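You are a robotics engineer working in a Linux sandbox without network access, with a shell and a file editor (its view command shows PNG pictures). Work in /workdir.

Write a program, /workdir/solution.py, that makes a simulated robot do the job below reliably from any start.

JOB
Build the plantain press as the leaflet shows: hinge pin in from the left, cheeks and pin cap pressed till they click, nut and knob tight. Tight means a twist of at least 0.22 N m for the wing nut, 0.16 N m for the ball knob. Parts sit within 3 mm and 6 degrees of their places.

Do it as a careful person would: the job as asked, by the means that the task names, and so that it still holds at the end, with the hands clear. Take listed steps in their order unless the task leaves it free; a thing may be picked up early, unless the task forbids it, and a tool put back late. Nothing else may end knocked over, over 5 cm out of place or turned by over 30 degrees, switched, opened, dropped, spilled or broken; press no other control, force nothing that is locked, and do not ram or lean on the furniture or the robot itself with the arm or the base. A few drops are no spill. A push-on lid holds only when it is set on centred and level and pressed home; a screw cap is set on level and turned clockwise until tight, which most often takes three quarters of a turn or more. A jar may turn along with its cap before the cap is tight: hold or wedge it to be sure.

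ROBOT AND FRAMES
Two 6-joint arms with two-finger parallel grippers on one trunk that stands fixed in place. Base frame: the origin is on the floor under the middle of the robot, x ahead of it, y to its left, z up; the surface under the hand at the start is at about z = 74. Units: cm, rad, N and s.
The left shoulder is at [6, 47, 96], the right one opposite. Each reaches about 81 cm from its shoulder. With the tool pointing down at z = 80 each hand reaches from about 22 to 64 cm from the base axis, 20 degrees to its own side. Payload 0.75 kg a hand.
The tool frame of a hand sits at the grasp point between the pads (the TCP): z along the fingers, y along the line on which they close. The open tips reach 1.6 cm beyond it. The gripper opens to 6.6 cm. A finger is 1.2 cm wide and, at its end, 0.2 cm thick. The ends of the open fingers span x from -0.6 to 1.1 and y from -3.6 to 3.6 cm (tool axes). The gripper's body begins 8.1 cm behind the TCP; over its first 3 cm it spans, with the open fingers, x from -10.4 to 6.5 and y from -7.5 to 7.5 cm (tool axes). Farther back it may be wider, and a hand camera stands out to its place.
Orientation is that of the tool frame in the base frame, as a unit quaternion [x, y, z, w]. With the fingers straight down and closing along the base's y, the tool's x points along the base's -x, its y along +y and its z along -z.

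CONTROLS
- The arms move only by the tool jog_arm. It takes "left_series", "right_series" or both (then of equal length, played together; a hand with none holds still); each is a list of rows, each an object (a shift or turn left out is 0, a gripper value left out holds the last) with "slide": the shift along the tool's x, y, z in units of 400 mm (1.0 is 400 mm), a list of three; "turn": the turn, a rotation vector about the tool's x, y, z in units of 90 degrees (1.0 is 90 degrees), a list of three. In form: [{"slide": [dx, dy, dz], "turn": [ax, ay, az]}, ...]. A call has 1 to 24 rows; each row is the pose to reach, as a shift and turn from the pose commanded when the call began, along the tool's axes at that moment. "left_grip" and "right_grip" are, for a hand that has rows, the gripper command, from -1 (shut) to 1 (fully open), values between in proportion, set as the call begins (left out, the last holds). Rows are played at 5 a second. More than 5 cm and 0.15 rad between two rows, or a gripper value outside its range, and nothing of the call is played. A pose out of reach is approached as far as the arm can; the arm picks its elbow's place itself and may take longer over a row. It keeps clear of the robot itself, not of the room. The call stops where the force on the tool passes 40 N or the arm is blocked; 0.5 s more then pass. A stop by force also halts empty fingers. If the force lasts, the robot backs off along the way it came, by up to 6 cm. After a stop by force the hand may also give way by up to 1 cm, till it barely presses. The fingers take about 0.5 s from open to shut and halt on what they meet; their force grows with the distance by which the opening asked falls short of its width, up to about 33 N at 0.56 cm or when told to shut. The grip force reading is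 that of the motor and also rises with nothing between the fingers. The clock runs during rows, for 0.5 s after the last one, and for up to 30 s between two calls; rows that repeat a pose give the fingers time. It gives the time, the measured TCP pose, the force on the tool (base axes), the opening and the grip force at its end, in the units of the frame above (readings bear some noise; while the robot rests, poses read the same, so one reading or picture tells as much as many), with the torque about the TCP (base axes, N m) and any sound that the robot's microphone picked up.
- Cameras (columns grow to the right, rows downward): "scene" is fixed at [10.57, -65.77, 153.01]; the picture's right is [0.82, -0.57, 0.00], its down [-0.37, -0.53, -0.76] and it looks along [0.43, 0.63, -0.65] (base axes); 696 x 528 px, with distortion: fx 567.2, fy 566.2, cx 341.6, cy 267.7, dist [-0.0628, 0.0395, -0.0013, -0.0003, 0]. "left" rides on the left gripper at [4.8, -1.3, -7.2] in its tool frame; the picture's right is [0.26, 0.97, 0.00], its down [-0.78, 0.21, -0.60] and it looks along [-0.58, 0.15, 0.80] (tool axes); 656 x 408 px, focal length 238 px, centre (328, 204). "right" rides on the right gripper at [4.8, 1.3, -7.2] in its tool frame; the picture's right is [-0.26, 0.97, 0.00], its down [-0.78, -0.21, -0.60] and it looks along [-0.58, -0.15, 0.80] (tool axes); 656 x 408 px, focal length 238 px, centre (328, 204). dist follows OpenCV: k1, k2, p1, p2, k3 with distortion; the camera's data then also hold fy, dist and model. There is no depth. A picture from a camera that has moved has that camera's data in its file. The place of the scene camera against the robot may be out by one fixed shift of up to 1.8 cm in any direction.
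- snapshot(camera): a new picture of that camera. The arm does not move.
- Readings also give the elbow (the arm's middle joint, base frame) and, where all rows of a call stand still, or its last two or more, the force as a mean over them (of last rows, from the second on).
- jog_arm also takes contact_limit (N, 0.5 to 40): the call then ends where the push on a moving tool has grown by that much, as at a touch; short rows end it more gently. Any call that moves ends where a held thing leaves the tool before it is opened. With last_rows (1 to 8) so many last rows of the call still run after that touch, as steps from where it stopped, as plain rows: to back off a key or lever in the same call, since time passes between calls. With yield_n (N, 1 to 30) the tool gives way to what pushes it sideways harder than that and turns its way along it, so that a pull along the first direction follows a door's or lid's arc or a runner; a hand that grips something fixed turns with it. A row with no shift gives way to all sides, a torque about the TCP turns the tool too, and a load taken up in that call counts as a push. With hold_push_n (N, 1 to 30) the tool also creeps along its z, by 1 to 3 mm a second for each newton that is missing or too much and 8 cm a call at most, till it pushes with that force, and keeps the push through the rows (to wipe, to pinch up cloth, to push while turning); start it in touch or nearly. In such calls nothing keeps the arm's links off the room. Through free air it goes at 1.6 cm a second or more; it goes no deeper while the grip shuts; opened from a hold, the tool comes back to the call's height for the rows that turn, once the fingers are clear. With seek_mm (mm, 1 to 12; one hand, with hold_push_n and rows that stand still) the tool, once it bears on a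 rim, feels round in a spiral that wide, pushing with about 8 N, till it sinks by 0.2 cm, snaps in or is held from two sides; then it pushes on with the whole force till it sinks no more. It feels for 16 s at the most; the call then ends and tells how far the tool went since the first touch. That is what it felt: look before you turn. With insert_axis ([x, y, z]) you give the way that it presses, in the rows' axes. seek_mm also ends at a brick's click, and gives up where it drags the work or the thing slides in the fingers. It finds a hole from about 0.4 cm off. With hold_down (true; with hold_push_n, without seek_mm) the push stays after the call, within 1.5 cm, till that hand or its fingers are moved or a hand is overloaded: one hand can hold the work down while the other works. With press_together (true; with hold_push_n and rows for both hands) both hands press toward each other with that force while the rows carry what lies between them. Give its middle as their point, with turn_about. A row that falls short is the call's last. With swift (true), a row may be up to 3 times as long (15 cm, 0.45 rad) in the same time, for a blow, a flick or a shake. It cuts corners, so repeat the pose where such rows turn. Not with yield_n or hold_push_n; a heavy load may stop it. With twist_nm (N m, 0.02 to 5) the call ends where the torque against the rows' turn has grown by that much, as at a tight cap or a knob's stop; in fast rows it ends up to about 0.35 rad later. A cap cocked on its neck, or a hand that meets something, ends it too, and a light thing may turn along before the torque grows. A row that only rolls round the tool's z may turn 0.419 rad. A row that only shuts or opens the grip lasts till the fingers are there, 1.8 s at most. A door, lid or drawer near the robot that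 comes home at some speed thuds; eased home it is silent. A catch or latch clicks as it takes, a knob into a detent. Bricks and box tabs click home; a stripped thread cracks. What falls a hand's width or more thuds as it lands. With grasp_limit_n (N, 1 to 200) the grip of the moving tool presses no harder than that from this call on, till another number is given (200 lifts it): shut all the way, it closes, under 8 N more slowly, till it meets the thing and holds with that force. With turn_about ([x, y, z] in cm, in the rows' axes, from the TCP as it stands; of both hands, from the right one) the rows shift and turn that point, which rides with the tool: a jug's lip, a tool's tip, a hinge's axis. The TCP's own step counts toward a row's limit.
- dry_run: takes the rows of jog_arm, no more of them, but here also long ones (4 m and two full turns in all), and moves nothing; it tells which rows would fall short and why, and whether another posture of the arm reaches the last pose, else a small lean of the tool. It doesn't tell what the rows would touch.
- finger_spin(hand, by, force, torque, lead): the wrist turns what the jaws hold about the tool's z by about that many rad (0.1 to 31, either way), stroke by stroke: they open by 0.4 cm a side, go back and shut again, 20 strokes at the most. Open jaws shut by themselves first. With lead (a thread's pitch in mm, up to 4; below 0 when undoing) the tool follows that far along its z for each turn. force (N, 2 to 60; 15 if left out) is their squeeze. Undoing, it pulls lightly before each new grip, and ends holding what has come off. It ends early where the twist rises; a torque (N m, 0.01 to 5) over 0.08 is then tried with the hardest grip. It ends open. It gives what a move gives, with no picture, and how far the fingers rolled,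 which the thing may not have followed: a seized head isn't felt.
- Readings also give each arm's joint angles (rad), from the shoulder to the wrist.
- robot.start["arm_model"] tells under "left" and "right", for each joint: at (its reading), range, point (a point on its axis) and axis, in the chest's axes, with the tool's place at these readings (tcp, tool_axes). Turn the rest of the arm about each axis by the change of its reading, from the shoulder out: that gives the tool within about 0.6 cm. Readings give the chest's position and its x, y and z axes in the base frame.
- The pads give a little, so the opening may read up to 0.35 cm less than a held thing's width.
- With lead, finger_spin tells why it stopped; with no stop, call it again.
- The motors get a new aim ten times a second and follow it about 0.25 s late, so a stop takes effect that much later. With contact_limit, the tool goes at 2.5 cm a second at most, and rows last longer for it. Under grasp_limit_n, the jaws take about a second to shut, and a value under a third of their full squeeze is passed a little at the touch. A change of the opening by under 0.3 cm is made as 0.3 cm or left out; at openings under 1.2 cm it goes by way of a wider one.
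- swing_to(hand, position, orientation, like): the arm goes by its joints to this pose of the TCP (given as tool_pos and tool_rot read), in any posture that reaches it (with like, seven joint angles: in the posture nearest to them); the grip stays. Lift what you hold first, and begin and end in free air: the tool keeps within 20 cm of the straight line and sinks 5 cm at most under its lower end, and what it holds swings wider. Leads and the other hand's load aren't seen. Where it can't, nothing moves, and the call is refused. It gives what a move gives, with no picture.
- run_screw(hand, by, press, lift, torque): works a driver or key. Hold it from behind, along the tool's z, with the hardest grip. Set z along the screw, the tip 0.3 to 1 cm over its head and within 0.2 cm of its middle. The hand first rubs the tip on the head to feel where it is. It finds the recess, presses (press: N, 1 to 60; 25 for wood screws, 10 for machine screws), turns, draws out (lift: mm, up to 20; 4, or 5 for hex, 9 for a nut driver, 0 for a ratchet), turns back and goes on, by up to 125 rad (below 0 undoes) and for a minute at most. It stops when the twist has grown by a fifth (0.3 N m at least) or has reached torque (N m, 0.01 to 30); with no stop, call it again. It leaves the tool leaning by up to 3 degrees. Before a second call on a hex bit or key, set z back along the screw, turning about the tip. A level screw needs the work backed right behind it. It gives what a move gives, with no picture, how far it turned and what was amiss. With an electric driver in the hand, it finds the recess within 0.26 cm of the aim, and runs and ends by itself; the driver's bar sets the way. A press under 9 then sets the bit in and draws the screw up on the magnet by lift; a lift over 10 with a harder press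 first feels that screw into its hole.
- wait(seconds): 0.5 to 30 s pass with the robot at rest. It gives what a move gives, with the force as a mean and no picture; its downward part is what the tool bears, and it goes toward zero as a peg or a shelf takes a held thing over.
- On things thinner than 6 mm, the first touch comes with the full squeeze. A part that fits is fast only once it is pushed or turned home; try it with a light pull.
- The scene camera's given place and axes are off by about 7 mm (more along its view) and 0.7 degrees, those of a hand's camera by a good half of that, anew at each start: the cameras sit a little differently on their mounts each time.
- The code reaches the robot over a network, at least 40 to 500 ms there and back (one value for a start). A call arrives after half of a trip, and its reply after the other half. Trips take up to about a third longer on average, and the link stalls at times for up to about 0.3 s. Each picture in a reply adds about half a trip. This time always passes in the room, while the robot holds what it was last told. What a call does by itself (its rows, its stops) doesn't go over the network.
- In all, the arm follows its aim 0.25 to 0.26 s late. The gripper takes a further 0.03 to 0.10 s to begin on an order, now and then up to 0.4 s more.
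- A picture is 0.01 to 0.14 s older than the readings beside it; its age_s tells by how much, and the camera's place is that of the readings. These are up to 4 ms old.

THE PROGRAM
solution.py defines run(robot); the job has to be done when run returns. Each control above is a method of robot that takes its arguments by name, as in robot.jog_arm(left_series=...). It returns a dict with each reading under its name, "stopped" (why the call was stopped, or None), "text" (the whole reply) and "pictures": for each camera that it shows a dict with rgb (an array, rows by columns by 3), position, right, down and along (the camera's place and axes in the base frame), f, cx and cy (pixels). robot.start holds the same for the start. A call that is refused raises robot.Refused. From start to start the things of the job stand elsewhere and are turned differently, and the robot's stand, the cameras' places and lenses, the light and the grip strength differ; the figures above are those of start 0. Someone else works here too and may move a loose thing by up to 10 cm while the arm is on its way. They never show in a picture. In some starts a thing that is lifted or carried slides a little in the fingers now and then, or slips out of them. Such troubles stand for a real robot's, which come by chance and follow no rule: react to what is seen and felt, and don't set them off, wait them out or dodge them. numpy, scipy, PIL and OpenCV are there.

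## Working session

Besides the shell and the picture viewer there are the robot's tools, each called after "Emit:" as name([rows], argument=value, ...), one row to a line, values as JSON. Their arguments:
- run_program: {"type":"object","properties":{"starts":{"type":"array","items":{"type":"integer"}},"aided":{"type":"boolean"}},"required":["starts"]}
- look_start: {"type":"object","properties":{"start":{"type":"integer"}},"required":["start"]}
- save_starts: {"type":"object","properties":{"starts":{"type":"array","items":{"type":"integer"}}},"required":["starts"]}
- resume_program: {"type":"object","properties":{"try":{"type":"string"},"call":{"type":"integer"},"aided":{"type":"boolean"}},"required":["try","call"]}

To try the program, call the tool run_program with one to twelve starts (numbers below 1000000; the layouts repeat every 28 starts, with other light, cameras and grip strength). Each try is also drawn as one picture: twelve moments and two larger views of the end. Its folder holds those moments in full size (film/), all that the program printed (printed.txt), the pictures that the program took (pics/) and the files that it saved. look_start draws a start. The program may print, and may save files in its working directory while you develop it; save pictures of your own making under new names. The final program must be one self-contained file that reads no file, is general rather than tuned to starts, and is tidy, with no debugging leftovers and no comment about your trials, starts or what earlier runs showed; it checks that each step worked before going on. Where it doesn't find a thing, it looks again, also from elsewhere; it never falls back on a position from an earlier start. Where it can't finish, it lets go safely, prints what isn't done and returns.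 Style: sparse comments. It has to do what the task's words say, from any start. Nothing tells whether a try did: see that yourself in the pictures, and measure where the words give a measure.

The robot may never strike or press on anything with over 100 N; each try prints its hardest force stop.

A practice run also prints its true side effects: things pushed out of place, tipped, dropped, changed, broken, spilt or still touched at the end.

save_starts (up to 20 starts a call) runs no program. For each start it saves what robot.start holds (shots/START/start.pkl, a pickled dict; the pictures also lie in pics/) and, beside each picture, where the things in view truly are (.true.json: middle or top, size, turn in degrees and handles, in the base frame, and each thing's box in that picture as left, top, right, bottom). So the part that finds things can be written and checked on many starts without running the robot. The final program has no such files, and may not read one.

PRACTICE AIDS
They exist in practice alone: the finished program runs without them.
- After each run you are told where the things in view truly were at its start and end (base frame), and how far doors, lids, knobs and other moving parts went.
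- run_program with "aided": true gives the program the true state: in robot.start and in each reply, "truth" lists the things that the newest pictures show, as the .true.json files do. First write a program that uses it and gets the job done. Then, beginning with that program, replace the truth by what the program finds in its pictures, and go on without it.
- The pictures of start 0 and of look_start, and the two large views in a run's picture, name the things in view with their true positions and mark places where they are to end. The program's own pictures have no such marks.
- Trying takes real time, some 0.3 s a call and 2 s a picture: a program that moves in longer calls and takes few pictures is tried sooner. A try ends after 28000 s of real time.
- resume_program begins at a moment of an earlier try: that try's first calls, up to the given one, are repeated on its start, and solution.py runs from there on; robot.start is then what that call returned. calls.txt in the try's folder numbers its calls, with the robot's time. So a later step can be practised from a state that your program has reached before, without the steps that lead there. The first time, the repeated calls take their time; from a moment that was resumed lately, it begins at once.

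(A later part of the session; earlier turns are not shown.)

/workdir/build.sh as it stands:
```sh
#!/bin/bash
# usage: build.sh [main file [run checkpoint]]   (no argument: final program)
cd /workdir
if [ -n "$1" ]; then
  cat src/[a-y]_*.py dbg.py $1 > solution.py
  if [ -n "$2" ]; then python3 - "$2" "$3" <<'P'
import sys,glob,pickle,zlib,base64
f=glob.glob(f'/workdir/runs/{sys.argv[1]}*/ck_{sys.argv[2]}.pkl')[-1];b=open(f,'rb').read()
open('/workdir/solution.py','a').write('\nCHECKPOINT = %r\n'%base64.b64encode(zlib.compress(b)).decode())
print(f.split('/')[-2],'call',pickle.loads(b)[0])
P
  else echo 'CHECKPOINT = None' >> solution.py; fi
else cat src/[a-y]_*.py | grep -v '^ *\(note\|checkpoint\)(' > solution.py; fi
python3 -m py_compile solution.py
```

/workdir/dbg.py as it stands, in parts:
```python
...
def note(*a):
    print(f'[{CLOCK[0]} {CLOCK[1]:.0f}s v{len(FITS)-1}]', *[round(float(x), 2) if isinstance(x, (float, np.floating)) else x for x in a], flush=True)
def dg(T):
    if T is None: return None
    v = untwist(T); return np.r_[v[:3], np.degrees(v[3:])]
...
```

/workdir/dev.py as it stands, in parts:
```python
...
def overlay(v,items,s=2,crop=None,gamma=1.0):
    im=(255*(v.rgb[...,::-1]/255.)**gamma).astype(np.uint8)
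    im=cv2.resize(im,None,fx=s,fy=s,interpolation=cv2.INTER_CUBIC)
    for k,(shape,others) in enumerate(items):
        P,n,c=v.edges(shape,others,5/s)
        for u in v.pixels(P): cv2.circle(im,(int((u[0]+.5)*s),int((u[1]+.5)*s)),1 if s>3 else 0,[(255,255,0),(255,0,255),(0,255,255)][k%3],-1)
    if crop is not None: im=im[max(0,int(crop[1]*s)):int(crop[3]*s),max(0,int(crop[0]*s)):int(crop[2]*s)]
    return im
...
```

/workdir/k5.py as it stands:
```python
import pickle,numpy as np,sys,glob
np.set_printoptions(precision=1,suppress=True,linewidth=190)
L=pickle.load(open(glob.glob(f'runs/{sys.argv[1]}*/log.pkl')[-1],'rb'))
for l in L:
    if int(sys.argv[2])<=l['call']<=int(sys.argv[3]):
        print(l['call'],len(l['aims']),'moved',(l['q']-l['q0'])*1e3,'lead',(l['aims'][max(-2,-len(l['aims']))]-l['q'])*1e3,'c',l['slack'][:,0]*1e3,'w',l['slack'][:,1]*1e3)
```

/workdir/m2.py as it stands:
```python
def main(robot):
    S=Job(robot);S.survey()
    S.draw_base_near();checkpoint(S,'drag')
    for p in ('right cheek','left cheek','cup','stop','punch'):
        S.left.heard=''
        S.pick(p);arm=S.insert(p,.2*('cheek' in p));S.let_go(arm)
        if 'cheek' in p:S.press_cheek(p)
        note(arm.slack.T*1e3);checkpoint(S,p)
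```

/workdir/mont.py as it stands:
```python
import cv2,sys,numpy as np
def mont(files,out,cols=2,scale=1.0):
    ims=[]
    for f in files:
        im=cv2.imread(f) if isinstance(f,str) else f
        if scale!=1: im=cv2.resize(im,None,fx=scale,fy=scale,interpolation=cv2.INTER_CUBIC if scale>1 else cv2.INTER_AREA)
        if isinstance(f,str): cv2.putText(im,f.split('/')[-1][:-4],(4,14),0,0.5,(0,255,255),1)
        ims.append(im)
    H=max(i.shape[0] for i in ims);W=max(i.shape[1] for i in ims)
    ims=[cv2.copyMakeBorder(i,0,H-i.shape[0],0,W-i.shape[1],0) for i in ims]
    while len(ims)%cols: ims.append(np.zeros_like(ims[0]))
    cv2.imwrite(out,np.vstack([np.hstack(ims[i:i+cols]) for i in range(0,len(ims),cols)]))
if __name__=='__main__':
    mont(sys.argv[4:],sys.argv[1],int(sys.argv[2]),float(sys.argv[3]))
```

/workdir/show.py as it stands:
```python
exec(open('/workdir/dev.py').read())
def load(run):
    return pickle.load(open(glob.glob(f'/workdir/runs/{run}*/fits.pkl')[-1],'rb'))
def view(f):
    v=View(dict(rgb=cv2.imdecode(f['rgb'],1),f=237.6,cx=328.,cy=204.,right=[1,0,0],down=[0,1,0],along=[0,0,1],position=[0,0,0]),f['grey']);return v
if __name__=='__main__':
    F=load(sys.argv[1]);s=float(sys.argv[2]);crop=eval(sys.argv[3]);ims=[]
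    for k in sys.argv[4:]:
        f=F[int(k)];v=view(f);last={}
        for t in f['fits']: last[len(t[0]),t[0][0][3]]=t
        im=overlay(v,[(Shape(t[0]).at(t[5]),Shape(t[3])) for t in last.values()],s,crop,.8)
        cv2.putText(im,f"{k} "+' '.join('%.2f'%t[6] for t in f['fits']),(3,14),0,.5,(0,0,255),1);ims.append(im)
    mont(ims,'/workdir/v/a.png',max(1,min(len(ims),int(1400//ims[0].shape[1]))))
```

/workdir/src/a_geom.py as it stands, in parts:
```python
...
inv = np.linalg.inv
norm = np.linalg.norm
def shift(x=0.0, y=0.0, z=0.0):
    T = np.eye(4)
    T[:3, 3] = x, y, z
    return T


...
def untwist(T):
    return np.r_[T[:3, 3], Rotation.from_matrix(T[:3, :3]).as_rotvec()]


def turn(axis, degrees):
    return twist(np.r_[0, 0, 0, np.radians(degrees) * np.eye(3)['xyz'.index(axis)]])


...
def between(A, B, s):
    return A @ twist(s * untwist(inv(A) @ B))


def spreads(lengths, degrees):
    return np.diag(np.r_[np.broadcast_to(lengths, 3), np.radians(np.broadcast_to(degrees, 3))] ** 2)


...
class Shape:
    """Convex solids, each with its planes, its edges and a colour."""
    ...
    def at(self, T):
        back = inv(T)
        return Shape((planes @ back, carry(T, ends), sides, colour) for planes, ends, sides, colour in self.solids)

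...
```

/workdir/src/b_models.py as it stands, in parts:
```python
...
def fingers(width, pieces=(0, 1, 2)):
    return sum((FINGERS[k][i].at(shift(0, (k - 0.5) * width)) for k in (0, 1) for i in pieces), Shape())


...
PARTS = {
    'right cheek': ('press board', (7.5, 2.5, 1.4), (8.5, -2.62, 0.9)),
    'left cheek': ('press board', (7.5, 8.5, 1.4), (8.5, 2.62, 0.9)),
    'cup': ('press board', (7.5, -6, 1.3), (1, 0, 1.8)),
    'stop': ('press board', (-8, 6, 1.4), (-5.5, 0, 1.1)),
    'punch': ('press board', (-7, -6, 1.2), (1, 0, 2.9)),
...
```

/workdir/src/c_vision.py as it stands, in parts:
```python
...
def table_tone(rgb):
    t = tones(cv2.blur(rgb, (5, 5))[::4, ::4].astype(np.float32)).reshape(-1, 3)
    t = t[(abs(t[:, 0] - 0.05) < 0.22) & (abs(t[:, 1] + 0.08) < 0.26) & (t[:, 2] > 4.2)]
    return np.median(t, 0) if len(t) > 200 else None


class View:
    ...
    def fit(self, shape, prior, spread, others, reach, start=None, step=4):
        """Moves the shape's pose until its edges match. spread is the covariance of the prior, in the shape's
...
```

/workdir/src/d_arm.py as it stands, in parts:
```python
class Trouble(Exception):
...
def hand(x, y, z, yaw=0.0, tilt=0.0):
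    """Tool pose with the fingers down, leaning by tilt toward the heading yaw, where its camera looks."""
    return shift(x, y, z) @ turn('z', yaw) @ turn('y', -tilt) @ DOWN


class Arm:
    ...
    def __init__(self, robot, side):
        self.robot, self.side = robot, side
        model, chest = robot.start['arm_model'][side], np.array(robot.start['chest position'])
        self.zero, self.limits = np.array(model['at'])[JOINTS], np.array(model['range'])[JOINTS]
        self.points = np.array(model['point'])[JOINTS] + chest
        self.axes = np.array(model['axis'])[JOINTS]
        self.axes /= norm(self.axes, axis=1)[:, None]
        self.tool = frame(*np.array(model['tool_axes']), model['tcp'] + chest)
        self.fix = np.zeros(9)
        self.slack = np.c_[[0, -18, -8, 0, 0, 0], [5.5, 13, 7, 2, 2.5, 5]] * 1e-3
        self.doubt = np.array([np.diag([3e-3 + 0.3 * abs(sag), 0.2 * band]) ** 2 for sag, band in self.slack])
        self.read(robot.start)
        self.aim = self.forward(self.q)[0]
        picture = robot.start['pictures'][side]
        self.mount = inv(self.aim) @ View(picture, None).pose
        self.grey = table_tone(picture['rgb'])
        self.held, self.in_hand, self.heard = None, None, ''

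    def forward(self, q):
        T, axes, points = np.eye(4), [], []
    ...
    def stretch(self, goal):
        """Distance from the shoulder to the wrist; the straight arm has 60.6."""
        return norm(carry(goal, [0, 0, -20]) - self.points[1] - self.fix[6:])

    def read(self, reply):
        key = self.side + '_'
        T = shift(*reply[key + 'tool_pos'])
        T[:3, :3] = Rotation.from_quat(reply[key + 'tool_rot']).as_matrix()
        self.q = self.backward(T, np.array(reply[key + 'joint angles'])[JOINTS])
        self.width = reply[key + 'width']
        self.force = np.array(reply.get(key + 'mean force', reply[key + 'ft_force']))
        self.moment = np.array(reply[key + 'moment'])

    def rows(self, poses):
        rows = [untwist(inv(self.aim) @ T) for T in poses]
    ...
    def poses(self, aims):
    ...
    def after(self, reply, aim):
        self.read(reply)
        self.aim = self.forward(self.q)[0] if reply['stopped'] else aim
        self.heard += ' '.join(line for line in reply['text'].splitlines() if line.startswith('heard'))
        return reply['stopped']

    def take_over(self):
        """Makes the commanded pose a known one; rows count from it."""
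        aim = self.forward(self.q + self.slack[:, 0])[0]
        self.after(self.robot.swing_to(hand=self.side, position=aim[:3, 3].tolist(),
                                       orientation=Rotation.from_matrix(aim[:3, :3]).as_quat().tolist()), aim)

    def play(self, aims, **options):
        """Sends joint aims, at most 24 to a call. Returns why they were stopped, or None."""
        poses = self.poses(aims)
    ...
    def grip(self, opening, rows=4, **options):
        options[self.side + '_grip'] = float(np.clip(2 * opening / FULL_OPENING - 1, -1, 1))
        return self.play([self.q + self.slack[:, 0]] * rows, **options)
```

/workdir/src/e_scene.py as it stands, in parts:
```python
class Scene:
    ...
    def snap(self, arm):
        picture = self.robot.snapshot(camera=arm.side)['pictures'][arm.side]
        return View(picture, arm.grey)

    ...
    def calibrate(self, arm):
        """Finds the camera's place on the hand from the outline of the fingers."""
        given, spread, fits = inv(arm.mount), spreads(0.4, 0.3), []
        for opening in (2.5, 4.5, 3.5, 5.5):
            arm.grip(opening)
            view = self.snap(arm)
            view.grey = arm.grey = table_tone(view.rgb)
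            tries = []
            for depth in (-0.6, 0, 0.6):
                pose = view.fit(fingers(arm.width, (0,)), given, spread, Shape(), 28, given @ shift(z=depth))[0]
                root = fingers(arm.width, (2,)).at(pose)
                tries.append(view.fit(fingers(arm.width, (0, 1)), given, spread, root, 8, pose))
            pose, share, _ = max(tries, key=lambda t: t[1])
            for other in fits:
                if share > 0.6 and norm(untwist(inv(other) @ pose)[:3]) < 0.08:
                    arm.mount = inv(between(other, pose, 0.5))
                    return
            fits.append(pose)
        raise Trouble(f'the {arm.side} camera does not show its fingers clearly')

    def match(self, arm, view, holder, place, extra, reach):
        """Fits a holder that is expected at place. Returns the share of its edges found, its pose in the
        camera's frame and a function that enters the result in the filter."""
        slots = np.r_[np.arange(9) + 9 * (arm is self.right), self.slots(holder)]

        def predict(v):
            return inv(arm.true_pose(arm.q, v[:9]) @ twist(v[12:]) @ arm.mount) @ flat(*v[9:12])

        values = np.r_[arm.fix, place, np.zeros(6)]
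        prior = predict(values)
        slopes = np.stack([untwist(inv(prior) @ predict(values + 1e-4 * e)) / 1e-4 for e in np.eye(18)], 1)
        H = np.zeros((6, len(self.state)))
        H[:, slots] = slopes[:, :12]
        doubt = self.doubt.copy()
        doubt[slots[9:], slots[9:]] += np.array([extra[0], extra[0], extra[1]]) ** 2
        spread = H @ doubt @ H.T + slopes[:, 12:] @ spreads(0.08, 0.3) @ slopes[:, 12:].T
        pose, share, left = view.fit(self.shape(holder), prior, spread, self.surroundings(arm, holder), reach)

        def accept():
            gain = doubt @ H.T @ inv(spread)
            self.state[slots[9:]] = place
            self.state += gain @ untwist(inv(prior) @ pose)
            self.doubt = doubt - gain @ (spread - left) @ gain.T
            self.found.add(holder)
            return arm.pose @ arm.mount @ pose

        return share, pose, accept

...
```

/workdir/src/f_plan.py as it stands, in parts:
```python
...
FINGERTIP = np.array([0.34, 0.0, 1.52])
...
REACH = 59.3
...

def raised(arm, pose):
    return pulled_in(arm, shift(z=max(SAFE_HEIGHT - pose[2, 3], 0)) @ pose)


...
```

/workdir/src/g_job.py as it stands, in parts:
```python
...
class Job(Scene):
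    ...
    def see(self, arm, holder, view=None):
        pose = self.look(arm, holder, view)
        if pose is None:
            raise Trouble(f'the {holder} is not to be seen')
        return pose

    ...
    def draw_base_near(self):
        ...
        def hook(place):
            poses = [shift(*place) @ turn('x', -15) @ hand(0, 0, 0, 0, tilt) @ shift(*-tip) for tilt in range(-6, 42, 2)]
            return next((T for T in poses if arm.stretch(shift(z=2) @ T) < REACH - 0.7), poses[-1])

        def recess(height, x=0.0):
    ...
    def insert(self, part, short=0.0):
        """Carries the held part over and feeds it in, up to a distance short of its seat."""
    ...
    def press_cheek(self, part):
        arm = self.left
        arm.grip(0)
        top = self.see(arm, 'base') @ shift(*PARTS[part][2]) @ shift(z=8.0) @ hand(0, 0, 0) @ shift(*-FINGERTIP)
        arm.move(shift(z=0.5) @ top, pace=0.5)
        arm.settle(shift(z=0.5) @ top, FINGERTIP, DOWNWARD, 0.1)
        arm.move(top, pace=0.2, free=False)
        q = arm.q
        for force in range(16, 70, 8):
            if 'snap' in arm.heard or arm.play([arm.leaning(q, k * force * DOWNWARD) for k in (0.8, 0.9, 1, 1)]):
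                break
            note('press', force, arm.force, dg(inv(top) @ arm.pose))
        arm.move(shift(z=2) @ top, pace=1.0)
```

```bash
cd /workdir && head -30 runs/023_start0/printed.txt; python3 k5.py 023 24 80
```

```text
[9 13s v2] lever board [47.82 -9.68 74.02 -0.02 -0.03  0.49]
[9 13s v2] base [54.9  12.4  73.86 -0.14  0.15  8.55]
[21 31s v6] press board [52.6  36.23 74.05 -0.    0.04  3.88]
[21 31s v6] base [58.71 11.   73.97 -0.02  0.03  4.17]
[30 46s v10] [58.89 10.93  2.25] [-5.  -0.5  0. ] [ 0.03 -0.02  1.34] [-7.1  3.7  1.6]
[32 49s v11] [54.62 11.27  3.18] [-5. -1.  0.] [-0.94 -0.63  1.12] [11.8 -1.9  6.8]
[34 52s v12] [50.37 11.31  2.12] [-5. -1.  0.] [-1.   -0.69  1.28] [ 2.9  5.6 -3.5]
[35 55s v12] ROBOT jog_arm ['stopped in row 8 (left hand): the arm was blocked (hand on something outside); the commanded pose is now the measured one']
[36 55s v13] [46.73 11.28  0.69] [-5.  -1.5  0. ] [-0.72 -0.74  1.76] [-7.5  4.3  1.8]
[37 58s v13] ROBOT jog_arm ['stopped in row 7 (left hand): the arm was blocked (hand on something outside); the commanded pose is now the measured one']
[38 58s v14] [45.43 11.08  0.59] [-5. -1.  0.] [-1.06 -0.73  2.64] [-6.7  2.3  1. ]
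[40 61s v15] [45.4  11.25 74.02  0.17  0.01  0.46]
[40 61s v15] checkpoint drag
[40 61s v15] grip right cheek (24, 0, np.float64(0.01914197761464574), np.float64(0.47199212901790094)) [ -0.19   0.     6.23   0.   156.     0.  ]
[43 68s v16] find right cheek 0.97 [-0.   -0.   -0.02  0.01  0.07  0.41]
[45 71s v17] find right cheek 0.88 [ 0.02 -0.01 -0.05 -0.03  0.02  0.48]
[53 84s v18] find right cheek 0.98 [ 0.1   0.01 -0.05  0.06  0.09  0.5 ]
[53 84s v18] at grip [-0.03 -0.02 -0.06  0.05  0.37 -0.15]
[54 86s v18] width 1.36
[56 90s v19] hold 0.94 1.36 [ 0.09 -0.01  0.03 -0.18 -0.72 -0.1 ]
[59 97s v20] hold 0.95 1.36 [ 0.04 -0.01  0.01 -0.05 -0.37  0.08]
[61 100s v21] hold 0.96 1.36 [-0.05 -0.01 -0.   -0.04  0.3   0.02]
[63 102s v22] hold 0.96 1.36 [-0.04 -0.    0.01  0.01  0.26  0.08]
[69 113s v22] over 1.5 [0.13 0.17 1.86 0.09 0.35 0.79]
[70 115s v22] probe [ 0.21  0.01  1.58 -0.36  0.34  0.71] [-1.9  1.4 -0.5]
[71 121s v22] stir [-0.24  0.1   1.12  0.07  1.05  0.81] [-5.7  3.1  0.4]
[72 121s v23] hold 0.95 1.36 [ 0.02 -0.07  0.05 -0.64 -1.29  0.12]
[73 123s v23] down [ 0.26 -0.08  0.47 -0.04 -0.47 -0.08] [-4.3  2.3 -1. ]
[74 123s v24] hold 0.91 1.36 [-0.06  0.08 -0.02  1.18 -0.29  0.2 ]
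[74 123s v24] seen [ 0.22 -0.01  0.5   1.11 -0.76  0.18]
25 12 moved [ -7.5 121.4 -43.6  66.   17.2 -27.3] lead [ -7.3  -7.8 -21.6   4.7   0.2  -4.5] c [  0.2 -18.6 -12.4  -0.    0.7  -0.4] w [ 5.5 13.   7.   2.   2.5  5.1]
27 6 moved [ -0.   38.    2.9   6.7 -41.4   0.9] lead [ -5.6  -9.6 -19.1   2.1  -1.4  -2.6] c [ -0.7 -19.9 -13.6   1.3  -0.7  -0. ] w [ 5.6 12.9  7.3  2.   2.4  5. ]
29 5 moved [ -0.1  34.3 -12.7   2.3 -21.2  -7.5] lead [ -5.3 -10.9 -12.5   2.5 -11.4  -1.9] c [ -0.7 -20.9 -13.6   0.9  -0.2  -0. ] w [ 5.6 12.8  7.3  2.   2.3  5. ]
31 9 moved [ -1.5  19.8 -42.6 145.6 249.8 -50.9] lead [88.1  4.6  4.7 32.9 51.7 -4. ] c [ -0.7 -20.9 -13.6   0.9  -0.2  -0. ] w [ 5.6 12.8  7.3  2.   2.3  5. ]
33 9 moved [  33.8 -131.1  261.6   30.8  -83.   -13.7] lead [100.5 -25.5  28.8  37.9  16.6  -3.2] c [ -0.7 -20.9 -13.6   0.9  -0.2  -0. ] w [ 5.6 12.8  7.3  2.   2.3  5. ]
35 9 moved [  34.2 -117.8  223.4   25.9 -118.2    5.1] lead [111.  -33.6  58.6  31.    1.3   1.9] c [ -0.7 -20.9 -13.6   0.9  -0.2  -0. ] w [ 5.6 12.8  7.3  2.   2.3  5. ]
37 9 moved [ 22.5 -74.3 117.2  13.6 -76.1  16.5] lead [148.6 -31.4  84.1  37.6 -11.2   7.1] c [ -0.7 -20.9 -13.6   0.9  -0.2  -0. ] w [ 5.6 12.8  7.3  2.   2.3  5. ]
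39 12 moved [ -19.6 -147.  -128.1  -41.6  242.9   73.1] lead [  6.4 -25.2   1.6  -3.4  -7.1  13.9] c [ -0.7 -20.9 -13.6   0.9  -0.2  -0. ] w [ 5.6 12.8  7.3  2.   2.3  5. ]
41 1 moved [ -0.4  -0.5 -19.9  -1.2  10.4   0.3] lead [ -0.3 -20.4   6.4   2.1 -10.6  -0.3] c [ -0.7 -20.9 -13.6   0.9  -0.2  -0. ] w [ 5.6 12.8  7.3  2.   2.3  5. ]
42 22 moved [-457.9 -142.6  253.7 -399.2 -421.1 -299.6] lead [  6.5  -1.9  14.  -19.8  -1.3  17. ] c [ -0.7 -20.9 -13.6   0.9  -0.2  -0. ] w [ 5.6 12.8  7.3  2.   2.3  5. ]
44 8 moved [  5.4  60.3  37.1 -21.2 -81.8  30. ] lead [ 14.2  -0.3  10.3 -24.8  -1.9  21.3] c [ -0.7 -19.4 -10.5  -0.9  -0.    1.7] w [ 5.6 12.9  8.2  2.1  2.3  5.7]
46 11 moved [   8.1   87.7   23.2  -24.9 -108.7   30. ] lead [ 10.3  -7.5  22.9 -21.8  -4.   20. ] c [  2.8 -16.3  -5.4  -5.8   0.1   6.2] w [ 7.  13.   9.7  2.5  2.3  7.4]
47 4 moved [-0.8 -1.   8.1 -0.6  3.5 -4.5] lead [  6.3 -33.9  20.3 -24.9  -7.9  26.6] c [  2.9 -17.8  -1.1  -9.3  -0.3   7.7] w [ 7.  12.9 10.9  2.8  2.3  7.9]
48 5 moved [ 0.4 -1.6 -6.6  7.7 13.2 -6.2] lead [  2.5 -17.1   7.8 -25.5  -1.8  15.9] c [  2.9 -19.2   1.2 -11.9  -1.4   9.7] w [ 7.  14.1 11.6  3.   2.4  8.6]
49 3 moved [ -0.5  -0.    2.9  -3.3 -10.9   8.8] lead [  8.5 -34.9  26.9 -32.3 -11.4  26.7] c [  2.9 -19.2   1.2 -11.9  -1.4   9.7] w [ 7.  14.1 11.6  3.   2.4  8.6]
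50 4 moved [ 0.1 -2.5  6.8 -6.3 -7.3  5.2] lead [ 10.6 -33.1  23.4 -28.8  -5.5  23.2] c [  2.9 -19.6   3.6 -14.6  -2.7  10.9] w [ 7.  14.5 12.4  3.2  2.5  9.1]
51 3 moved [ 1.2 -0.5 -0.1 -2.9  7.8  0.6] lead [  9.   -8.8  24.9 -27.7 -11.2  23.2] c [  2.9 -19.5   4.7 -16.3  -2.8  11.4] w [ 7.  14.3 12.8  3.3  2.5  9.3]
52 4 moved [-0.5  3.2  0.5 -1.4  4.7 -3.7] lead [  3.4  -4.2   5.2 -24.3  -1.5  15.3] c [  2.9 -19.5   5.7 -17.4  -2.8  11.6] w [ 7.  14.3 13.1  3.4  2.5  9.4]
54 5 moved [-1.5 -0.3 -0.3  6.8 -0.7 -4.3] lead [  4.5 -19.2   6.  -24.2  -2.1  15.9] c [  2.9 -19.5   5.7 -17.4  -2.8  11.6] w [ 7.  14.3 13.1  3.4  2.5  9.4]
55 14 moved [ -0.3 -99.5 -50.1  26.2 141.7 -28.5] lead [  3.2 -35.1  -2.4 -15.4   2.7  -0.4] c [  2.9 -19.5   5.7 -17.4  -2.8  11.6] w [ 7.  14.3 13.1  3.4  2.5  9.4]
58 25 moved [ 582.9  306.2 -517.9 -213.7  353.1  620. ] lead [ 13.4  -7.9  27.2  -6.4 -16.2  16. ] c [  2.9 -19.5   5.7 -17.4  -2.8  11.6] w [ 7.  14.3 13.1  3.4  2.5  9.4]
60 7 moved [  0.1  30.3  29.4  -3.4 -61.1  22.6] lead [  4.8 -11.3  29.4  -2.4  -8.7  11.5] c [  3.2 -20.3   7.1 -15.9  -4.   11.4] w [ 7.1 14.2 13.2  3.3  2.5  9.3]
62 5 moved [ -0.1   1.6  19.3  -6.9 -16.2  10.7] lead [ 12.  -15.   27.8  -5.9 -15.9  11.2] c [  3.2 -23.1  10.6 -12.8  -4.7   9.8] w [ 7.1 13.9 13.6  3.6  2.5  8.9]
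64 5 moved [-0.3  2.4 -0.7  3.7 -6.5 -0.5] lead [  3.9  -9.3  12.3  -3.6 -11.4   9.2] c [  3.6 -23.1  11.6 -12.8  -6.8   8.7] w [ 7.2 13.9 13.7  3.6  2.6  8.6]
65 5 moved [-0.   0.8 -4.1  1.2 -4.3 -2.4] lead [  3.7 -23.6  15.7  -3.9  -6.6  11.1] c [  3.6 -23.1  11.6 -12.8  -6.8   8.7] w [ 7.2 13.9 13.7  3.6  2.6  8.6]
66 5 moved [-0.   0.1  3.1 -2.7  6.3  4.6] lead [ 3.7 -8.   8.6 -0.2 -4.   4.1] c [  3.6 -23.1  11.6 -12.8  -6.8   8.7] w [ 7.2 13.9 13.7  3.6  2.6  8.6]
67 5 moved [-0.7  0.5 -1.3  1.7 -1.  -1.4] lead [  4.3 -23.8  12.9  -2.6 -10.8  10.1] c [  3.6 -23.1  11.6 -12.8  -6.8   8.7] w [ 7.2 13.9 13.7  3.6  2.6  8.6]
68 5 moved [ 0.5  0.6 -3.   0.4  5.8  3.1] lead [  3.1 -23.9  14.6  -0.7 -13.    5.6] c [  3.6 -23.1  11.6 -12.8  -6.8   8.7] w [ 7.2 13.9 13.7  3.6  2.6  8.6]
69 5 moved [-0.6  0.4 -2.2  0.5  1.5 -1.3] lead [  4.2 -22.8  13.8  -2.3 -13.8  10. ] c [  3.6 -23.1  11.6 -12.8  -6.8   8.7] w [ 7.2 13.9 13.7  3.6  2.6  8.6]
70 5 moved [ -1.5   4.7   0.5   4.7 -11.7  -0.8] lead [ 5.1 -2.2 11.2 -6.3 -8.3  9.5] c [  3.6 -23.1  11.6 -12.8  -6.8   8.7] w [ 7.2 13.9 13.7  3.6  2.6  8.6]
71 23 moved [3.1 4.1 4.8 3.7 6.  1.8] lead [ 0.5 -8.8 23.5 -9.7 -9.7  6.9] c [  3.6 -23.1  11.6 -12.8  -6.8   8.7] w [ 7.2 13.9 13.7  3.6  2.6  8.6]
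73 7 moved [ -2.4  29.6 -34.1  -2.7   4.2 -20.9] lead [-3.6 -8.1  6.7 -4.3 -9.1  1.1] c [  3.6 -23.1  11.6 -12.8  -6.8   8.7] w [ 7.2 13.9 13.7  3.6  2.6  8.6]
75 4 moved [-0.9  0.6 -2.2  0.5  1.2 -1.5] lead [  4.5 -23.7  13.8 -13.2  -8.   10.2] c [  3.6 -23.1  11.6 -12.8  -6.8   8.7] w [ 7.2 13.9 13.7  3.6  2.6  8.6]
76 10 moved [ -0.8 -59.4 -60.4  13.4 104.2 -38.2] lead [  4.4 -38.3  10.7  -2.9  -5.4  -0.9] c [  3.6 -23.1  11.6 -12.8  -6.8   8.7] w [ 7.2 13.9 13.7  3.6  2.6  8.6]
78 4 moved [-0.5  2.3 -5.1 -1.3 -1.8 -2.2] lead [  4.1 -25.9  21.   -9.9  -5.2  10.7] c [  3.6 -23.6  15.9 -11.2  -7.    8.5] w [ 7.2 14.1 11.1  3.8  2.5  8.8]
```

```bash
cd /workdir && python3 - <<'P'
import re
s=open('src/d_arm.py').read()
s=s.replace('''        self.read(reply)
        self.aim = self.forward(self.q)[0] if reply['stopped'] else aim
        self.heard += ' '.join(line for line in reply['text'].splitlines() if line.startswith('heard'))
        return reply['stopped']

    def take_over(self):
        """Makes the commanded pose a known one; rows count from it."""
        aim = self.forward(self.q + self.slack[:, 0])[0]
        self.after(self.robot.swing_to(hand=self.side, position=aim[:3, 3].tolist(),
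                                       orientation=Rotation.from_matrix(aim[:3, :3]).as_quat().tolist()), aim)
''','''        self.read(reply)
        self.aim = aim
        if reply['stopped']:
            self.take_over()
        return reply['stopped']

    def take_over(self):
        """Makes the commanded pose a known one; rows count from it."""
        q = self.q + self.slack[:, 0]
        self.aim = self.forward(q)[0]
        self.read(self.robot.swing_to(hand=self.side, position=self.aim[:3, 3].tolist(), like=np.insert(q, 2, 0).tolist(),
                                      orientation=Rotation.from_matrix(self.aim[:3, :3]).as_quat().tolist()))
''')
s=s.replace('''        self.moment = np.array(reply[key + 'moment'])
''','''        self.moment = np.array(reply[key + 'moment'])
        self.heard += ' '.join(line for line in reply['text'].splitlines() if line.startswith('heard'))
''')
s=s.replace('''        self.read(robot.start)
''','''        self.held, self.in_hand, self.heard = None, None, ''
        self.read(robot.start)
''').replace('''        self.grey = table_tone(picture['rgb'])
        self.held, self.in_hand, self.heard = None, None, ''
''','''        self.grey = table_tone(picture['rgb'])
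''')
open('src/d_arm.py','w').write(s)
s=open('src/g_job.py').read()
s=s.replace('''        top = self.see(arm, 'base') @ shift(*PARTS[part][2]) @ shift(z=8.0) @ hand(0, 0, 0) @ shift(*-FINGERTIP)
''','''        top = self.see(arm, 'base') @ shift(*PARTS[part][2]) @ shift(z=8.0)
        top = within_reach(arm, [top @ hand(0, 0, 0, 0, tilt) @ shift(*-FINGERTIP) for tilt in range(0, 40, 2)])
''')
s=s.replace('''            poses = [shift(*place) @ turn('x', -15) @ hand(0, 0, 0, 0, tilt) @ shift(*-tip) for tilt in range(-6, 42, 2)]
            return next((T for T in poses if arm.stretch(shift(z=2) @ T) < REACH - 0.7), poses[-1])
''','''            lean = shift(*place) @ turn('x', -15)
            return within_reach(arm, [lean @ hand(0, 0, 0, 0, tilt) @ shift(*-tip) for tilt in range(-6, 42, 2)])
''')
open('src/g_job.py','w').write(s)
s=open('src/f_plan.py').read()
s=s.replace('''def raised(arm, pose):''','''def within_reach(arm, poses):
    return next((T for T in poses if arm.stretch(shift(z=2) @ T) < REACH - 0.7), poses[-1])


def raised(arm, pose):''')
open('src/f_plan.py','w').write(s)
P
python3 -c "
import pickle;d=pickle.load(open('/workdir/shots/0/start.pkl','rb'));print(d.keys())"; ./build.sh m2.py
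```

```text
dict_keys(['stopped', 'text', 'clock', 'left_tool_pos', 'left_tool_rot', 'left_ft_force', 'left_moment', 'left_width', 'left_grip_force', 'left_joint angles', 'left_elbow', 'right_tool_pos', 'right_tool_rot', 'right_ft_force', 'right_moment', 'right_width', 'right_grip_force', 'right_joint angles', 'right_elbow', 'chest position', 'chest axes', 'pictures', 'arm_model'])
```

Emit:
run_program(starts=[0])

```text
start 0: the program ran to its end; ended at 29 s after 20 calls; force stops 0; side effects: none; picture: runs/024_start0/film.png
truly, at the start (base frame, cm): press base middle [58.1, 11.1, 75.2], turned -87.0 degrees; lever stop middle [44.3, 41.8, 77.7], turned -89.0 degrees; cup mould middle [60.1, 30.2, 76.6], turned -89.0 degrees; punch middle [45.6, 29.9, 78.8], turned -89.0 degrees; press lever middle [48.5, -17.2, 78.1], turned -92.0 degrees; hinge pin middle [51.8, 38.9, 76.8], turned 1.0 degrees; thick washer middle [41.1, -8.4, 76.3], turned -92.0 degrees; hinge cheek middle [59.8, 44.7, 79.4], turned -89.0 degrees; hinge cheek middle [59.9, 38.7, 79.4], turned -89.0 degrees; pin cap middle [41.3, -1.9, 76.2], turned -2.0 degrees; wing nut middle [49.3, -3.7, 76.3], turned -92.0 degrees; ball knob middle [56.7, -5.4, 77.7], turned -92.0 degrees; press board middle [52.5, 36.0, 75.4], turned -89.0 degrees; lever board middle [49.1, -9.7, 75.4], turned -92.0 degrees
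truly, at the end (base frame, cm): press base middle [58.1, 11.1, 75.2], turned -87.0 degrees; lever stop middle [44.3, 41.8, 77.7], turned -89.0 degrees; cup mould middle [60.1, 30.2, 76.6], turned -89.0 degrees; punch middle [45.6, 29.9, 78.8], turned -89.0 degrees; press lever middle [48.5, -17.2, 78.1], turned -92.0 degrees; hinge pin middle [51.8, 38.9, 76.8], turned 1.0 degrees; thick washer middle [41.1, -8.4, 76.3], turned -92.0 degrees; hinge cheek middle [59.8, 44.7, 79.4], turned -89.0 degrees; hinge cheek middle [59.9, 38.7, 79.4], turned -89.0 degrees; pin cap middle [41.3, -1.9, 76.2], turned -2.0 degrees; ball knob middle [56.7, -5.4, 77.7], turned -92.0 degrees; press board middle [52.5, 36.0, 75.4], turned -89.0 degrees; lever board middle [49.1, -9.7, 75.4], turned -92.0 degrees
[9 13s v2] lever board [48.2  -9.78 74.04  0.01 -0.03 -0.42]
[9 13s v2] base [55.54 12.16 73.87 -0.11  0.13  7.7 ]
Traceback (most recent call last):
  File "solution.py", line 1026, in run
    try: main(Spy(robot))
         ~~~~^^^^^^^^^^^^
  File "solution.py", line 1030, in main
    S=Job(robot);S.survey()
                 ~~~~~~~~^^
  File "solution.py", line 776, in survey
    self.calibrate(arm)
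    ~~~~~~~~~~~~~~^^^^^
  File "solution.py", line 614, in calibrate
    raise Trouble(f'the {arm.side} camera does not show its fingers clearly')
<run_path>.Trouble: the left camera does not show its fingers clearly
```

```bash
cd /workdir && cat dev.py && cat > cal.py <<'P'
exec(open('/workdir/show.py').read().split("if __name__")[0])
F=load(sys.argv[1]);ims=[]
for k in sys.argv[2:]:
    f=F[int(k)];v=view(f);v.grey=table_tone(v.rgb);given=inv(f['mount']);spread=spreads(.4,.3);w=f['width'];tries=[]
    for depth in (-.6,0,.6):
        pose=v.fit(fingers(w,(0,)),given,spread,Shape(),28,given@shift(z=depth))[0]
        r=v.fit(fingers(w,(0,1)),given,spread,fingers(w,(2,)).at(pose),8,pose);tries.append(r)
        print(k,w,depth,round(r[1],2),untwist(inv(given)@r[0])[:3],np.degrees(untwist(inv(given)@r[0])[3:]),v.grey)
    pose=max(tries,key=lambda t:t[1])[0]
    ims.append(overlay(v,[(fingers(w,(0,1)).at(pose),Shape())],1,None,.8))
mont(ims,'/workdir/v/a.png',2)
P
python3 cal.py 024 3 4 5 6
```

```text
import glob,pickle,json,os,sys
for f in sorted(glob.glob('/workdir/src/[a-y]_*.py')): exec(compile(open(f).read(),f,'exec'))
from mont import mont
np.set_printoptions(precision=2,suppress=True,linewidth=170)
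def overlay(v,items,s=2,crop=None,gamma=1.0):
    im=(255*(v.rgb[...,::-1]/255.)**gamma).astype(np.uint8)
    im=cv2.resize(im,None,fx=s,fy=s,interpolation=cv2.INTER_CUBIC)
    for k,(shape,others) in enumerate(items):
        P,n,c=v.edges(shape,others,5/s)
        for u in v.pixels(P): cv2.circle(im,(int((u[0]+.5)*s),int((u[1]+.5)*s)),1 if s>3 else 0,[(255,255,0),(255,0,255),(0,255,255)][k%3],-1)
    if crop is not None: im=im[max(0,int(crop[1]*s)):int(crop[3]*s),max(0,int(crop[0]*s)):int(crop[2]*s)]
    return im
def tool_pose(r,h):
    T=shift(*r[h+'_tool_pos']);T[:3,:3]=Rotation.from_quat(r[h+'_tool_rot']).as_matrix();return T
def true_pose(t): return shift(t['centre'][0],t['centre'][1],74)@turn('z',t['yaw']+90)
3 2.45 -0.6 0.44 [ 0.23  0.39 -0.11] [0.06 0.08 0.16] [ 0.05 -0.13  5.05]
3 2.45 0 0.63 [0.03 0.39 0.39] [ 0.22 -0.05 -0.1 ] [ 0.05 -0.13  5.05]
3 2.45 0.6 0.62 [0.01 0.39 0.43] [ 0.33 -0.21 -0.24] [ 0.05 -0.13  5.05]
4 4.45 -0.6 0.56 [0.14 0.23 0.01] [ 0.14  0.25 -0.8 ] [ 0.05 -0.13  5.02]
4 4.45 0 0.66 [-0.05  0.42  0.59] [ 0.29  0.11 -0.21] [ 0.05 -0.13  5.02]
4 4.45 0.6 0.66 [-0.06  0.43  0.62] [ 0.25  0.16 -0.26] [ 0.05 -0.13  5.02]
5 3.47 -0.6 0.4 [ 0.16  0.28 -0.1 ] [0.51 0.51 0.1 ] [ 0.05 -0.13  5.05]
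5 3.47 0 0.56 [-0.03  0.42  0.54] [ 0.3   0.12 -0.15] [ 0.05 -0.13  5.05]
5 3.47 0.6 0.59 [-0.05  0.43  0.59] [ 0.22  0.12 -0.09] [ 0.05 -0.13  5.05]
6 5.47 -0.6 0.61 [0.09 0.19 0.12] [ 0.08 -0.17 -1.05] [ 0.05 -0.13  5.11]
6 5.47 0 0.6 [0.08 0.23 0.24] [ 0.12 -0.41 -0.48] [ 0.05 -0.13  5.11]
6 5.47 0.6 0.87 [-0.12  0.44  0.77] [ 0.26 -0.21 -0.32] [ 0.05 -0.13  5.11]
```

View /workdir/v/a.png

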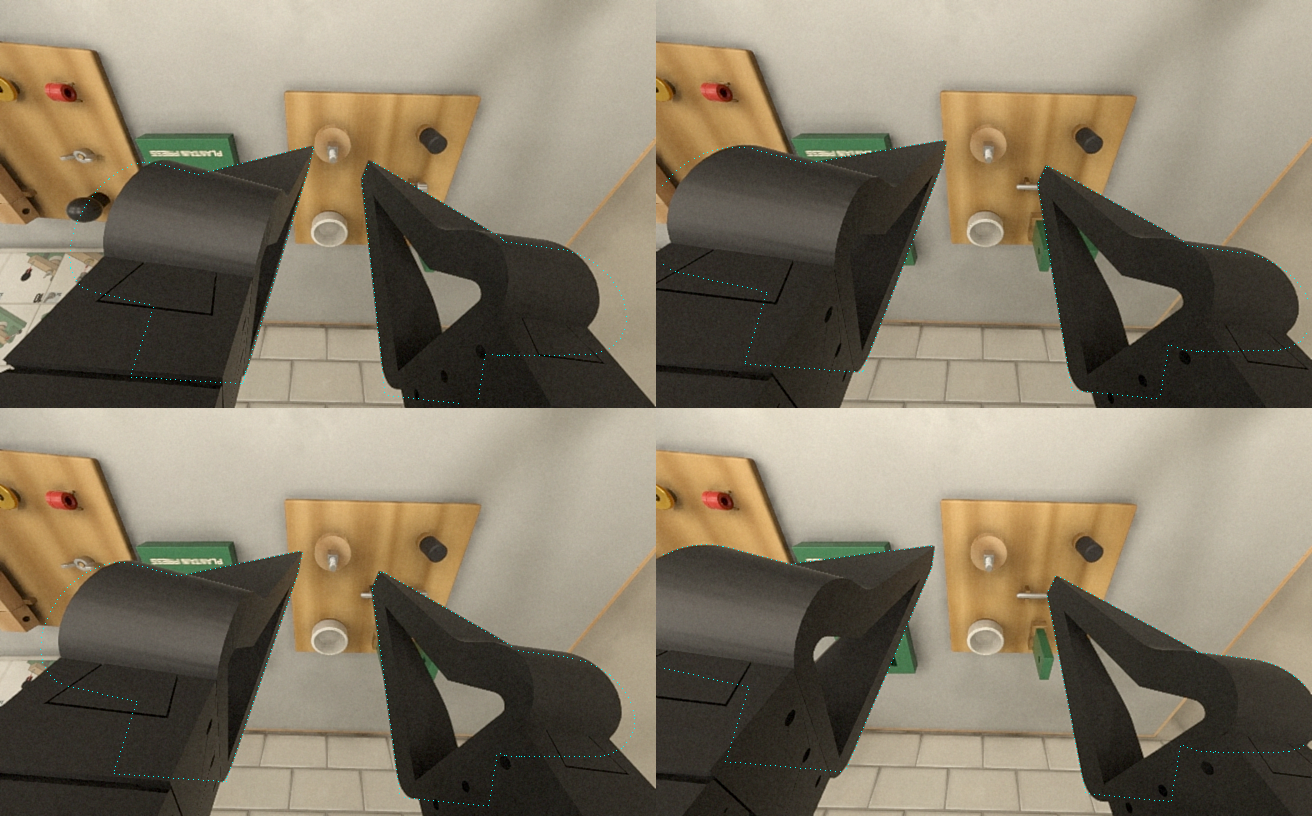

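```bash
cd /workdir && cat > cal.py <<'P'
exec(open('/workdir/show.py').read().split("if __name__")[0])
import time
def cal(v,given,w):
    tries=[]
    for depth in np.arange(-1.5,1.6,.5):
        pose=v.fit(fingers(w,(0,)),given@shift(z=depth),spreads((.5,.5,.05),.2),Shape(),32)[0]
        tries.append(v.fit(fingers(w,(0,1)),given,spreads(.6,.3),fingers(w,(2,)).at(pose),16,pose))
    return tries
for run in sys.argv[1:]:
  try:F=load(run)
  except Exception as e: continue
  for k,f in enumerate(F[:8]):
    if f['width']>6 or f['width']<2 or f['fits']: continue
    v=view(f);v.grey=table_tone(v.rgb);given=inv(f['mount']);w=f['width'];t=time.time()
    tries=cal(v,given,w);r=max(tries,key=lambda t:t[1])
    print(run,k,f['side'],w,np.round([t[1] for t in tries],2),untwist(inv(given)@r[0])[:3],np.degrees(untwist(inv(given)@r[0])[3:]),round(time.time()-t,2))
P
python3 cal.py 024 023 021 014 010 009
```

```text
024 0 right 2.52 [0.7  0.72 0.93 0.96 0.96 0.73 0.68] [ 0.11  0.29 -0.11] [0.04 0.2  0.  ] 0.32
024 1 right 4.52 [0.8  0.46 0.93 0.93 0.95 0.95 0.92] [ 0.12  0.3  -0.16] [-0.05  0.12 -0.01] 0.32
024 3 left 2.45 [0.44 0.41 0.43 0.66 0.69 0.96 0.95] [-0.11  0.43  0.78] [ 0.23 -0.12 -0.37] 0.32
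024 4 left 4.45 [0.41 0.51 0.58 0.61 0.83 0.92 0.92] [-0.11  0.43  0.77] [ 0.24 -0.17 -0.35] 0.33
024 5 left 3.47 [0.34 0.41 0.42 0.65 0.68 0.95 0.97] [-0.12  0.44  0.78] [ 0.26 -0.19 -0.33] 0.32
024 6 left 5.47 [0.47 0.5  0.57 0.65 0.85 0.91 0.97] [-0.12  0.44  0.77] [ 0.28 -0.21 -0.3 ] 0.33
023 0 right 2.52 [0.7  0.72 0.93 0.97 0.97 0.71 0.67] [ 0.11  0.29 -0.11] [0.02 0.21 0.  ] 0.33
023 1 right 4.52 [0.79 0.86 0.92 0.93 0.95 0.94 0.88] [ 0.12  0.29 -0.15] [-0.05  0.12 -0.01] 0.32
023 3 left 2.45 [0.42 0.41 0.41 0.62 0.69 0.95 0.95] [-0.11  0.43  0.77] [ 0.24 -0.13 -0.36] 0.31
023 4 left 4.45 [0.4  0.49 0.56 0.58 0.84 0.92 0.93] [-0.11  0.43  0.77] [ 0.22 -0.17 -0.36] 0.32
023 5 left 3.47 [0.35 0.38 0.44 0.62 0.85 0.95 0.96] [-0.12  0.44  0.78] [ 0.25 -0.2  -0.35] 0.31
014 0 right 2.52 [0.69 0.73 0.92 0.96 0.96 0.67 0.8 ] [ 0.11  0.29 -0.11] [0.04 0.2  0.  ] 0.32
014 1 right 4.52 [0.78 0.47 0.93 0.93 0.96 0.93 0.51] [ 0.13  0.29 -0.16] [-0.06  0.07 -0.03] 0.33
014 3 left 2.45 [0.26 0.38 0.43 0.62 0.66 0.93 0.95] [-0.11  0.44  0.78] [ 0.21 -0.14 -0.34] 0.32
014 4 left 4.45 [0.42 0.49 0.57 0.6  0.83 0.91 0.92] [-0.11  0.43  0.77] [ 0.24 -0.17 -0.34] 0.33
014 5 left 3.47 [0.38 0.41 0.53 0.63 0.83 0.94 0.95] [-0.12  0.44  0.78] [ 0.27 -0.2  -0.32] 0.33
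009 0 left 2.52 [0.49 0.39 0.46 0.65 0.69 0.95 0.95] [-0.11  0.44  0.78] [ 0.21 -0.14 -0.35] 0.33
009 1 left 4.52 [0.43 0.49 0.55 0.6  0.84 0.91 0.94] [-0.11  0.43  0.77] [ 0.22 -0.17 -0.35] 0.33
009 2 left 3.54 [0.34 0.38 0.44 0.59 0.86 0.95 0.96] [-0.12  0.44  0.78] [ 0.24 -0.19 -0.34] 0.33
009 3 left 5.54 [0.46 0.51 0.59 0.66 0.84 0.92 0.95] [-0.12  0.44  0.77] [ 0.32 -0.19 -0.28] 0.32
009 5 right 2.52 [0.69 0.71 0.93 0.97 0.96 0.67 0.63] [ 0.1   0.29 -0.11] [ 0.03  0.19 -0.  ] 0.33
009 6 right 4.52 [0.82 0.8  0.93 0.94 0.96 0.95 0.95] [ 0.12  0.29 -0.15] [-0.04  0.12 -0.  ] 0.33
```

```bash
cd /workdir && python3 - <<'P'
s=open('src/e_scene.py').read()
a=s.index("        given, spread, fits = inv(arm.mount)");b=s.index("    def match(")
s=s[:a]+'''        given, fits = inv(arm.mount), []
        for opening in (2.5, 4.5, 3.5, 5.5, 3.0, 4.0):
            arm.grip(opening)
            view = self.snap(arm)
            view.grey = arm.grey = table_tone(view.rgb)
            blades, knuckles, roots = (fingers(arm.width, (piece,)) for piece in range(3))
            tries = []
            for depth in np.arange(-1.5, 1.6, 0.5):
                pose = view.fit(blades, given @ shift(z=depth), spreads((0.5, 0.5, 0.05), 0.2), Shape(), 32)[0]
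                tries.append(view.fit(blades + knuckles, given, spreads(0.6, 0.3), roots.at(pose), 16, pose))
            pose = max(tries, key=lambda t: t[1])[0]
            pose, share, _ = view.fit(blades + knuckles, given, spreads(0.6, 0.3), roots.at(pose), 6, pose)
            note('calibrate', share, dg(inv(given) @ pose))
            for other in fits:
                if share > 0.9 - 0.05 * len(fits) and norm(untwist(inv(other) @ pose)[:3]) < 0.08:
                    arm.mount = inv(between(other, pose, 0.5))
                    return
            fits.append(pose)
        raise Trouble(f'the {arm.side} camera does not show its fingers clearly')

'''+s[b:]
open('src/e_scene.py','w').write(s)
P
./build.sh m2.py
```

```text
(no output)
```

Emit:
run_program(starts=[0])

```text
start 0: the program ran to its end; ended at 395 s after 237 calls; force stops 0; side effects: none; picture: runs/025_start0/film.png
truly, at the start (base frame, cm): press base middle [58.1, 11.1, 75.2], turned -87.0 degrees; lever stop middle [44.3, 41.8, 77.7], turned -89.0 degrees; cup mould middle [60.1, 30.2, 76.6], turned -89.0 degrees; punch middle [45.6, 29.9, 78.8], turned -89.0 degrees; press lever middle [48.5, -17.2, 78.1], turned -92.0 degrees; hinge pin middle [51.8, 38.9, 76.8], turned 1.0 degrees; thick washer middle [41.1, -8.4, 76.3], turned -92.0 degrees; hinge cheek middle [59.8, 44.7, 79.4], turned -89.0 degrees; hinge cheek middle [59.9, 38.7, 79.4], turned -89.0 degrees; pin cap middle [41.3, -1.9, 76.2], turned -2.0 degrees; wing nut middle [49.3, -3.7, 76.3], turned -92.0 degrees; ball knob middle [56.7, -5.4, 77.7], turned -92.0 degrees; press board middle [52.5, 36.0, 75.4], turned -89.0 degrees; lever board middle [49.1, -9.7, 75.4], turned -92.0 degrees
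truly, at the end (base frame, cm): press base middle [34.4, 11.3, 75.2], turned -92.0 degrees; lever stop middle [28.9, 11.4, 77.5], turned -152.0 degrees; cup mould middle [35.5, 11.2, 77.1], turned -112.0 degrees; punch middle [35.6, 11.3, 80.6], turned 179.0 degrees; press lever middle [48.5, -17.2, 78.1], turned -92.0 degrees; hinge pin middle [51.7, 38.9, 76.8], turned 1.0 degrees; thick washer middle [41.1, -8.4, 76.3], turned -92.0 degrees; hinge cheek middle [43.0, 13.6, 79.0], turned -92.0 degrees; hinge cheek middle [42.8, 8.4, 79.0], turned -92.0 degrees; pin cap middle [41.3, -1.9, 76.2], turned -2.0 degrees; wing nut middle [49.3, -3.7, 76.3], turned -92.0 degrees; ball knob middle [56.7, -5.4, 77.7], turned -92.0 degrees; lever board middle [49.1, -9.7, 75.4], turned -92.0 degrees; press board middle [52.3, 36.0, 75.4], turned -89.0 degrees
] find stop 1.0 [-0.01  0.01 -0.    0.01 -0.01  0.02]
[188 305s v60] find stop 1.0 [-0.01  0.01 -0.01  0.04 -0.03  0.06]
[188 305s v60] at grip [ 0.01  0.05  0.   -0.19 -0.21 -0.07]
[189 308s v60] width 2.04
[191 311s v61] hold 0.96 2.04 [ 0.03 -0.   -0.01 -0.16  0.23  0.01]
[194 319s v62] hold 0.99 2.04 [ 0.01 -0.   -0.01 -0.04 -0.14  0.01]
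[196 322s v63] hold 0.97 2.04 [ 0.   -0.   -0.01 -0.01 -0.08  0.01]
[198 324s v64] hold 0.97 2.04 [-0.01  0.02  0.01  0.15  0.01 -0.01]
[198 324s v64] over 1.3 [ 0.01 -0.01  1.6   0.06  0.1  -0.15]
[199 326s v64] probe [ 0.16 -0.    1.32  0.06  0.1  -0.15] [-2.1  1.4  4.2]
[200 332s v64] stir [-0.11 -0.02  0.92  0.04  0.77 -0.05] [-0.2 -0.7  0.9]
[201 332s v65] hold 0.97 2.04 [ 0.06  0.01 -0.03  0.07 -0.75 -0.02]
[202 334s v65] down [-0.04 -0.02  0.09 -0.03  0.04 -0.14] [-3.4  4.3  3.2]
[203 334s v66] hold 1.0 2.04 [ 0.01  0.   -0.    0.09 -0.3  -0.02]
[203 334s v66] seen [-0.03 -0.02  0.09 -0.   -0.11 -0.03]
[206 339s v67] find stop 1.0 [ -0.04   0.01   0.16  -0.18  -0.31 -60.1 ]
[206 339s v67] [[ -0.68 -14.6  -13.42   0.79   2.5   -1.19]
 [  5.65  12.28   7.8    1.86   3.     4.43]]
[206 339s v67] checkpoint stop
[206 339s v67] grip punch (0, 0, np.float64(0.11558787495501273), np.float64(0.35892320211413337)) [  0.33   0.     4.95   0.   180.     0.  ]
[210 348s v68] find punch 0.93 [ 0.   -0.    0.01  0.01 -0.11  0.18]
[212 351s v69] find punch 0.91 [ 0.01 -0.01  0.02 -0.01 -0.19  0.57]
[214 354s v70] find punch 0.87 [ 0.01 -0.01  0.03  0.03 -0.25  0.78]
[214 354s v70] at grip [ 0.01 -0.01  0.08  0.18  0.06  0.29]
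[215 357s v70] width 1.09
[217 360s v71] hold 0.87 1.09 [ 0.06  0.02  0.02 -0.08 -0.35 -0.62]
[220 369s v72] hold 0.91 1.09 [ 0.01  0.    0.02  0.06 -0.23 -0.09]
[222 372s v73] hold 0.92 1.09 [-0.   -0.    0.    0.01 -0.03 -0.01]
[224 374s v74] hold 0.86 1.09 [-0.    0.    0.    0.06 -0.   -0.07]
[230 384s v74] over 1.5 [ 0.06 -0.02  1.7  -0.13 -0.24 -0.07]
[231 386s v74] probe [ 0.01  0.03  1.18 -0.14  0.08 -0.16] [ 0.7 -0.7 -0.6]
[232 386s v75] hold 0.69 1.09 [ 0.   -0.   -0.   -0.04  0.04 -0.08]
[233 389s v75] down [ 0.03  0.16  0.21  0.2  -0.15  0.22] [ 1.2 -0.2  5.8]
[234 389s v76] hold 0.41 1.09 [ 0.01  0.01 -0.01  0.01 -0.03 -0.08]
[234 389s v76] seen [-0.02  0.08  0.18  0.13 -0.    0.31]
[237 394s v77] find punch 0.56 [  0.07   0.02   0.21  -0.39  -0.28 -89.62]
[237 394s v77] [[ -1.35 -18.71 -11.43  -0.68  -0.45  -1.55]
 [  5.53  12.35   8.17   1.86   2.93   4.11]]
[237 394s v77] checkpoint punch
```

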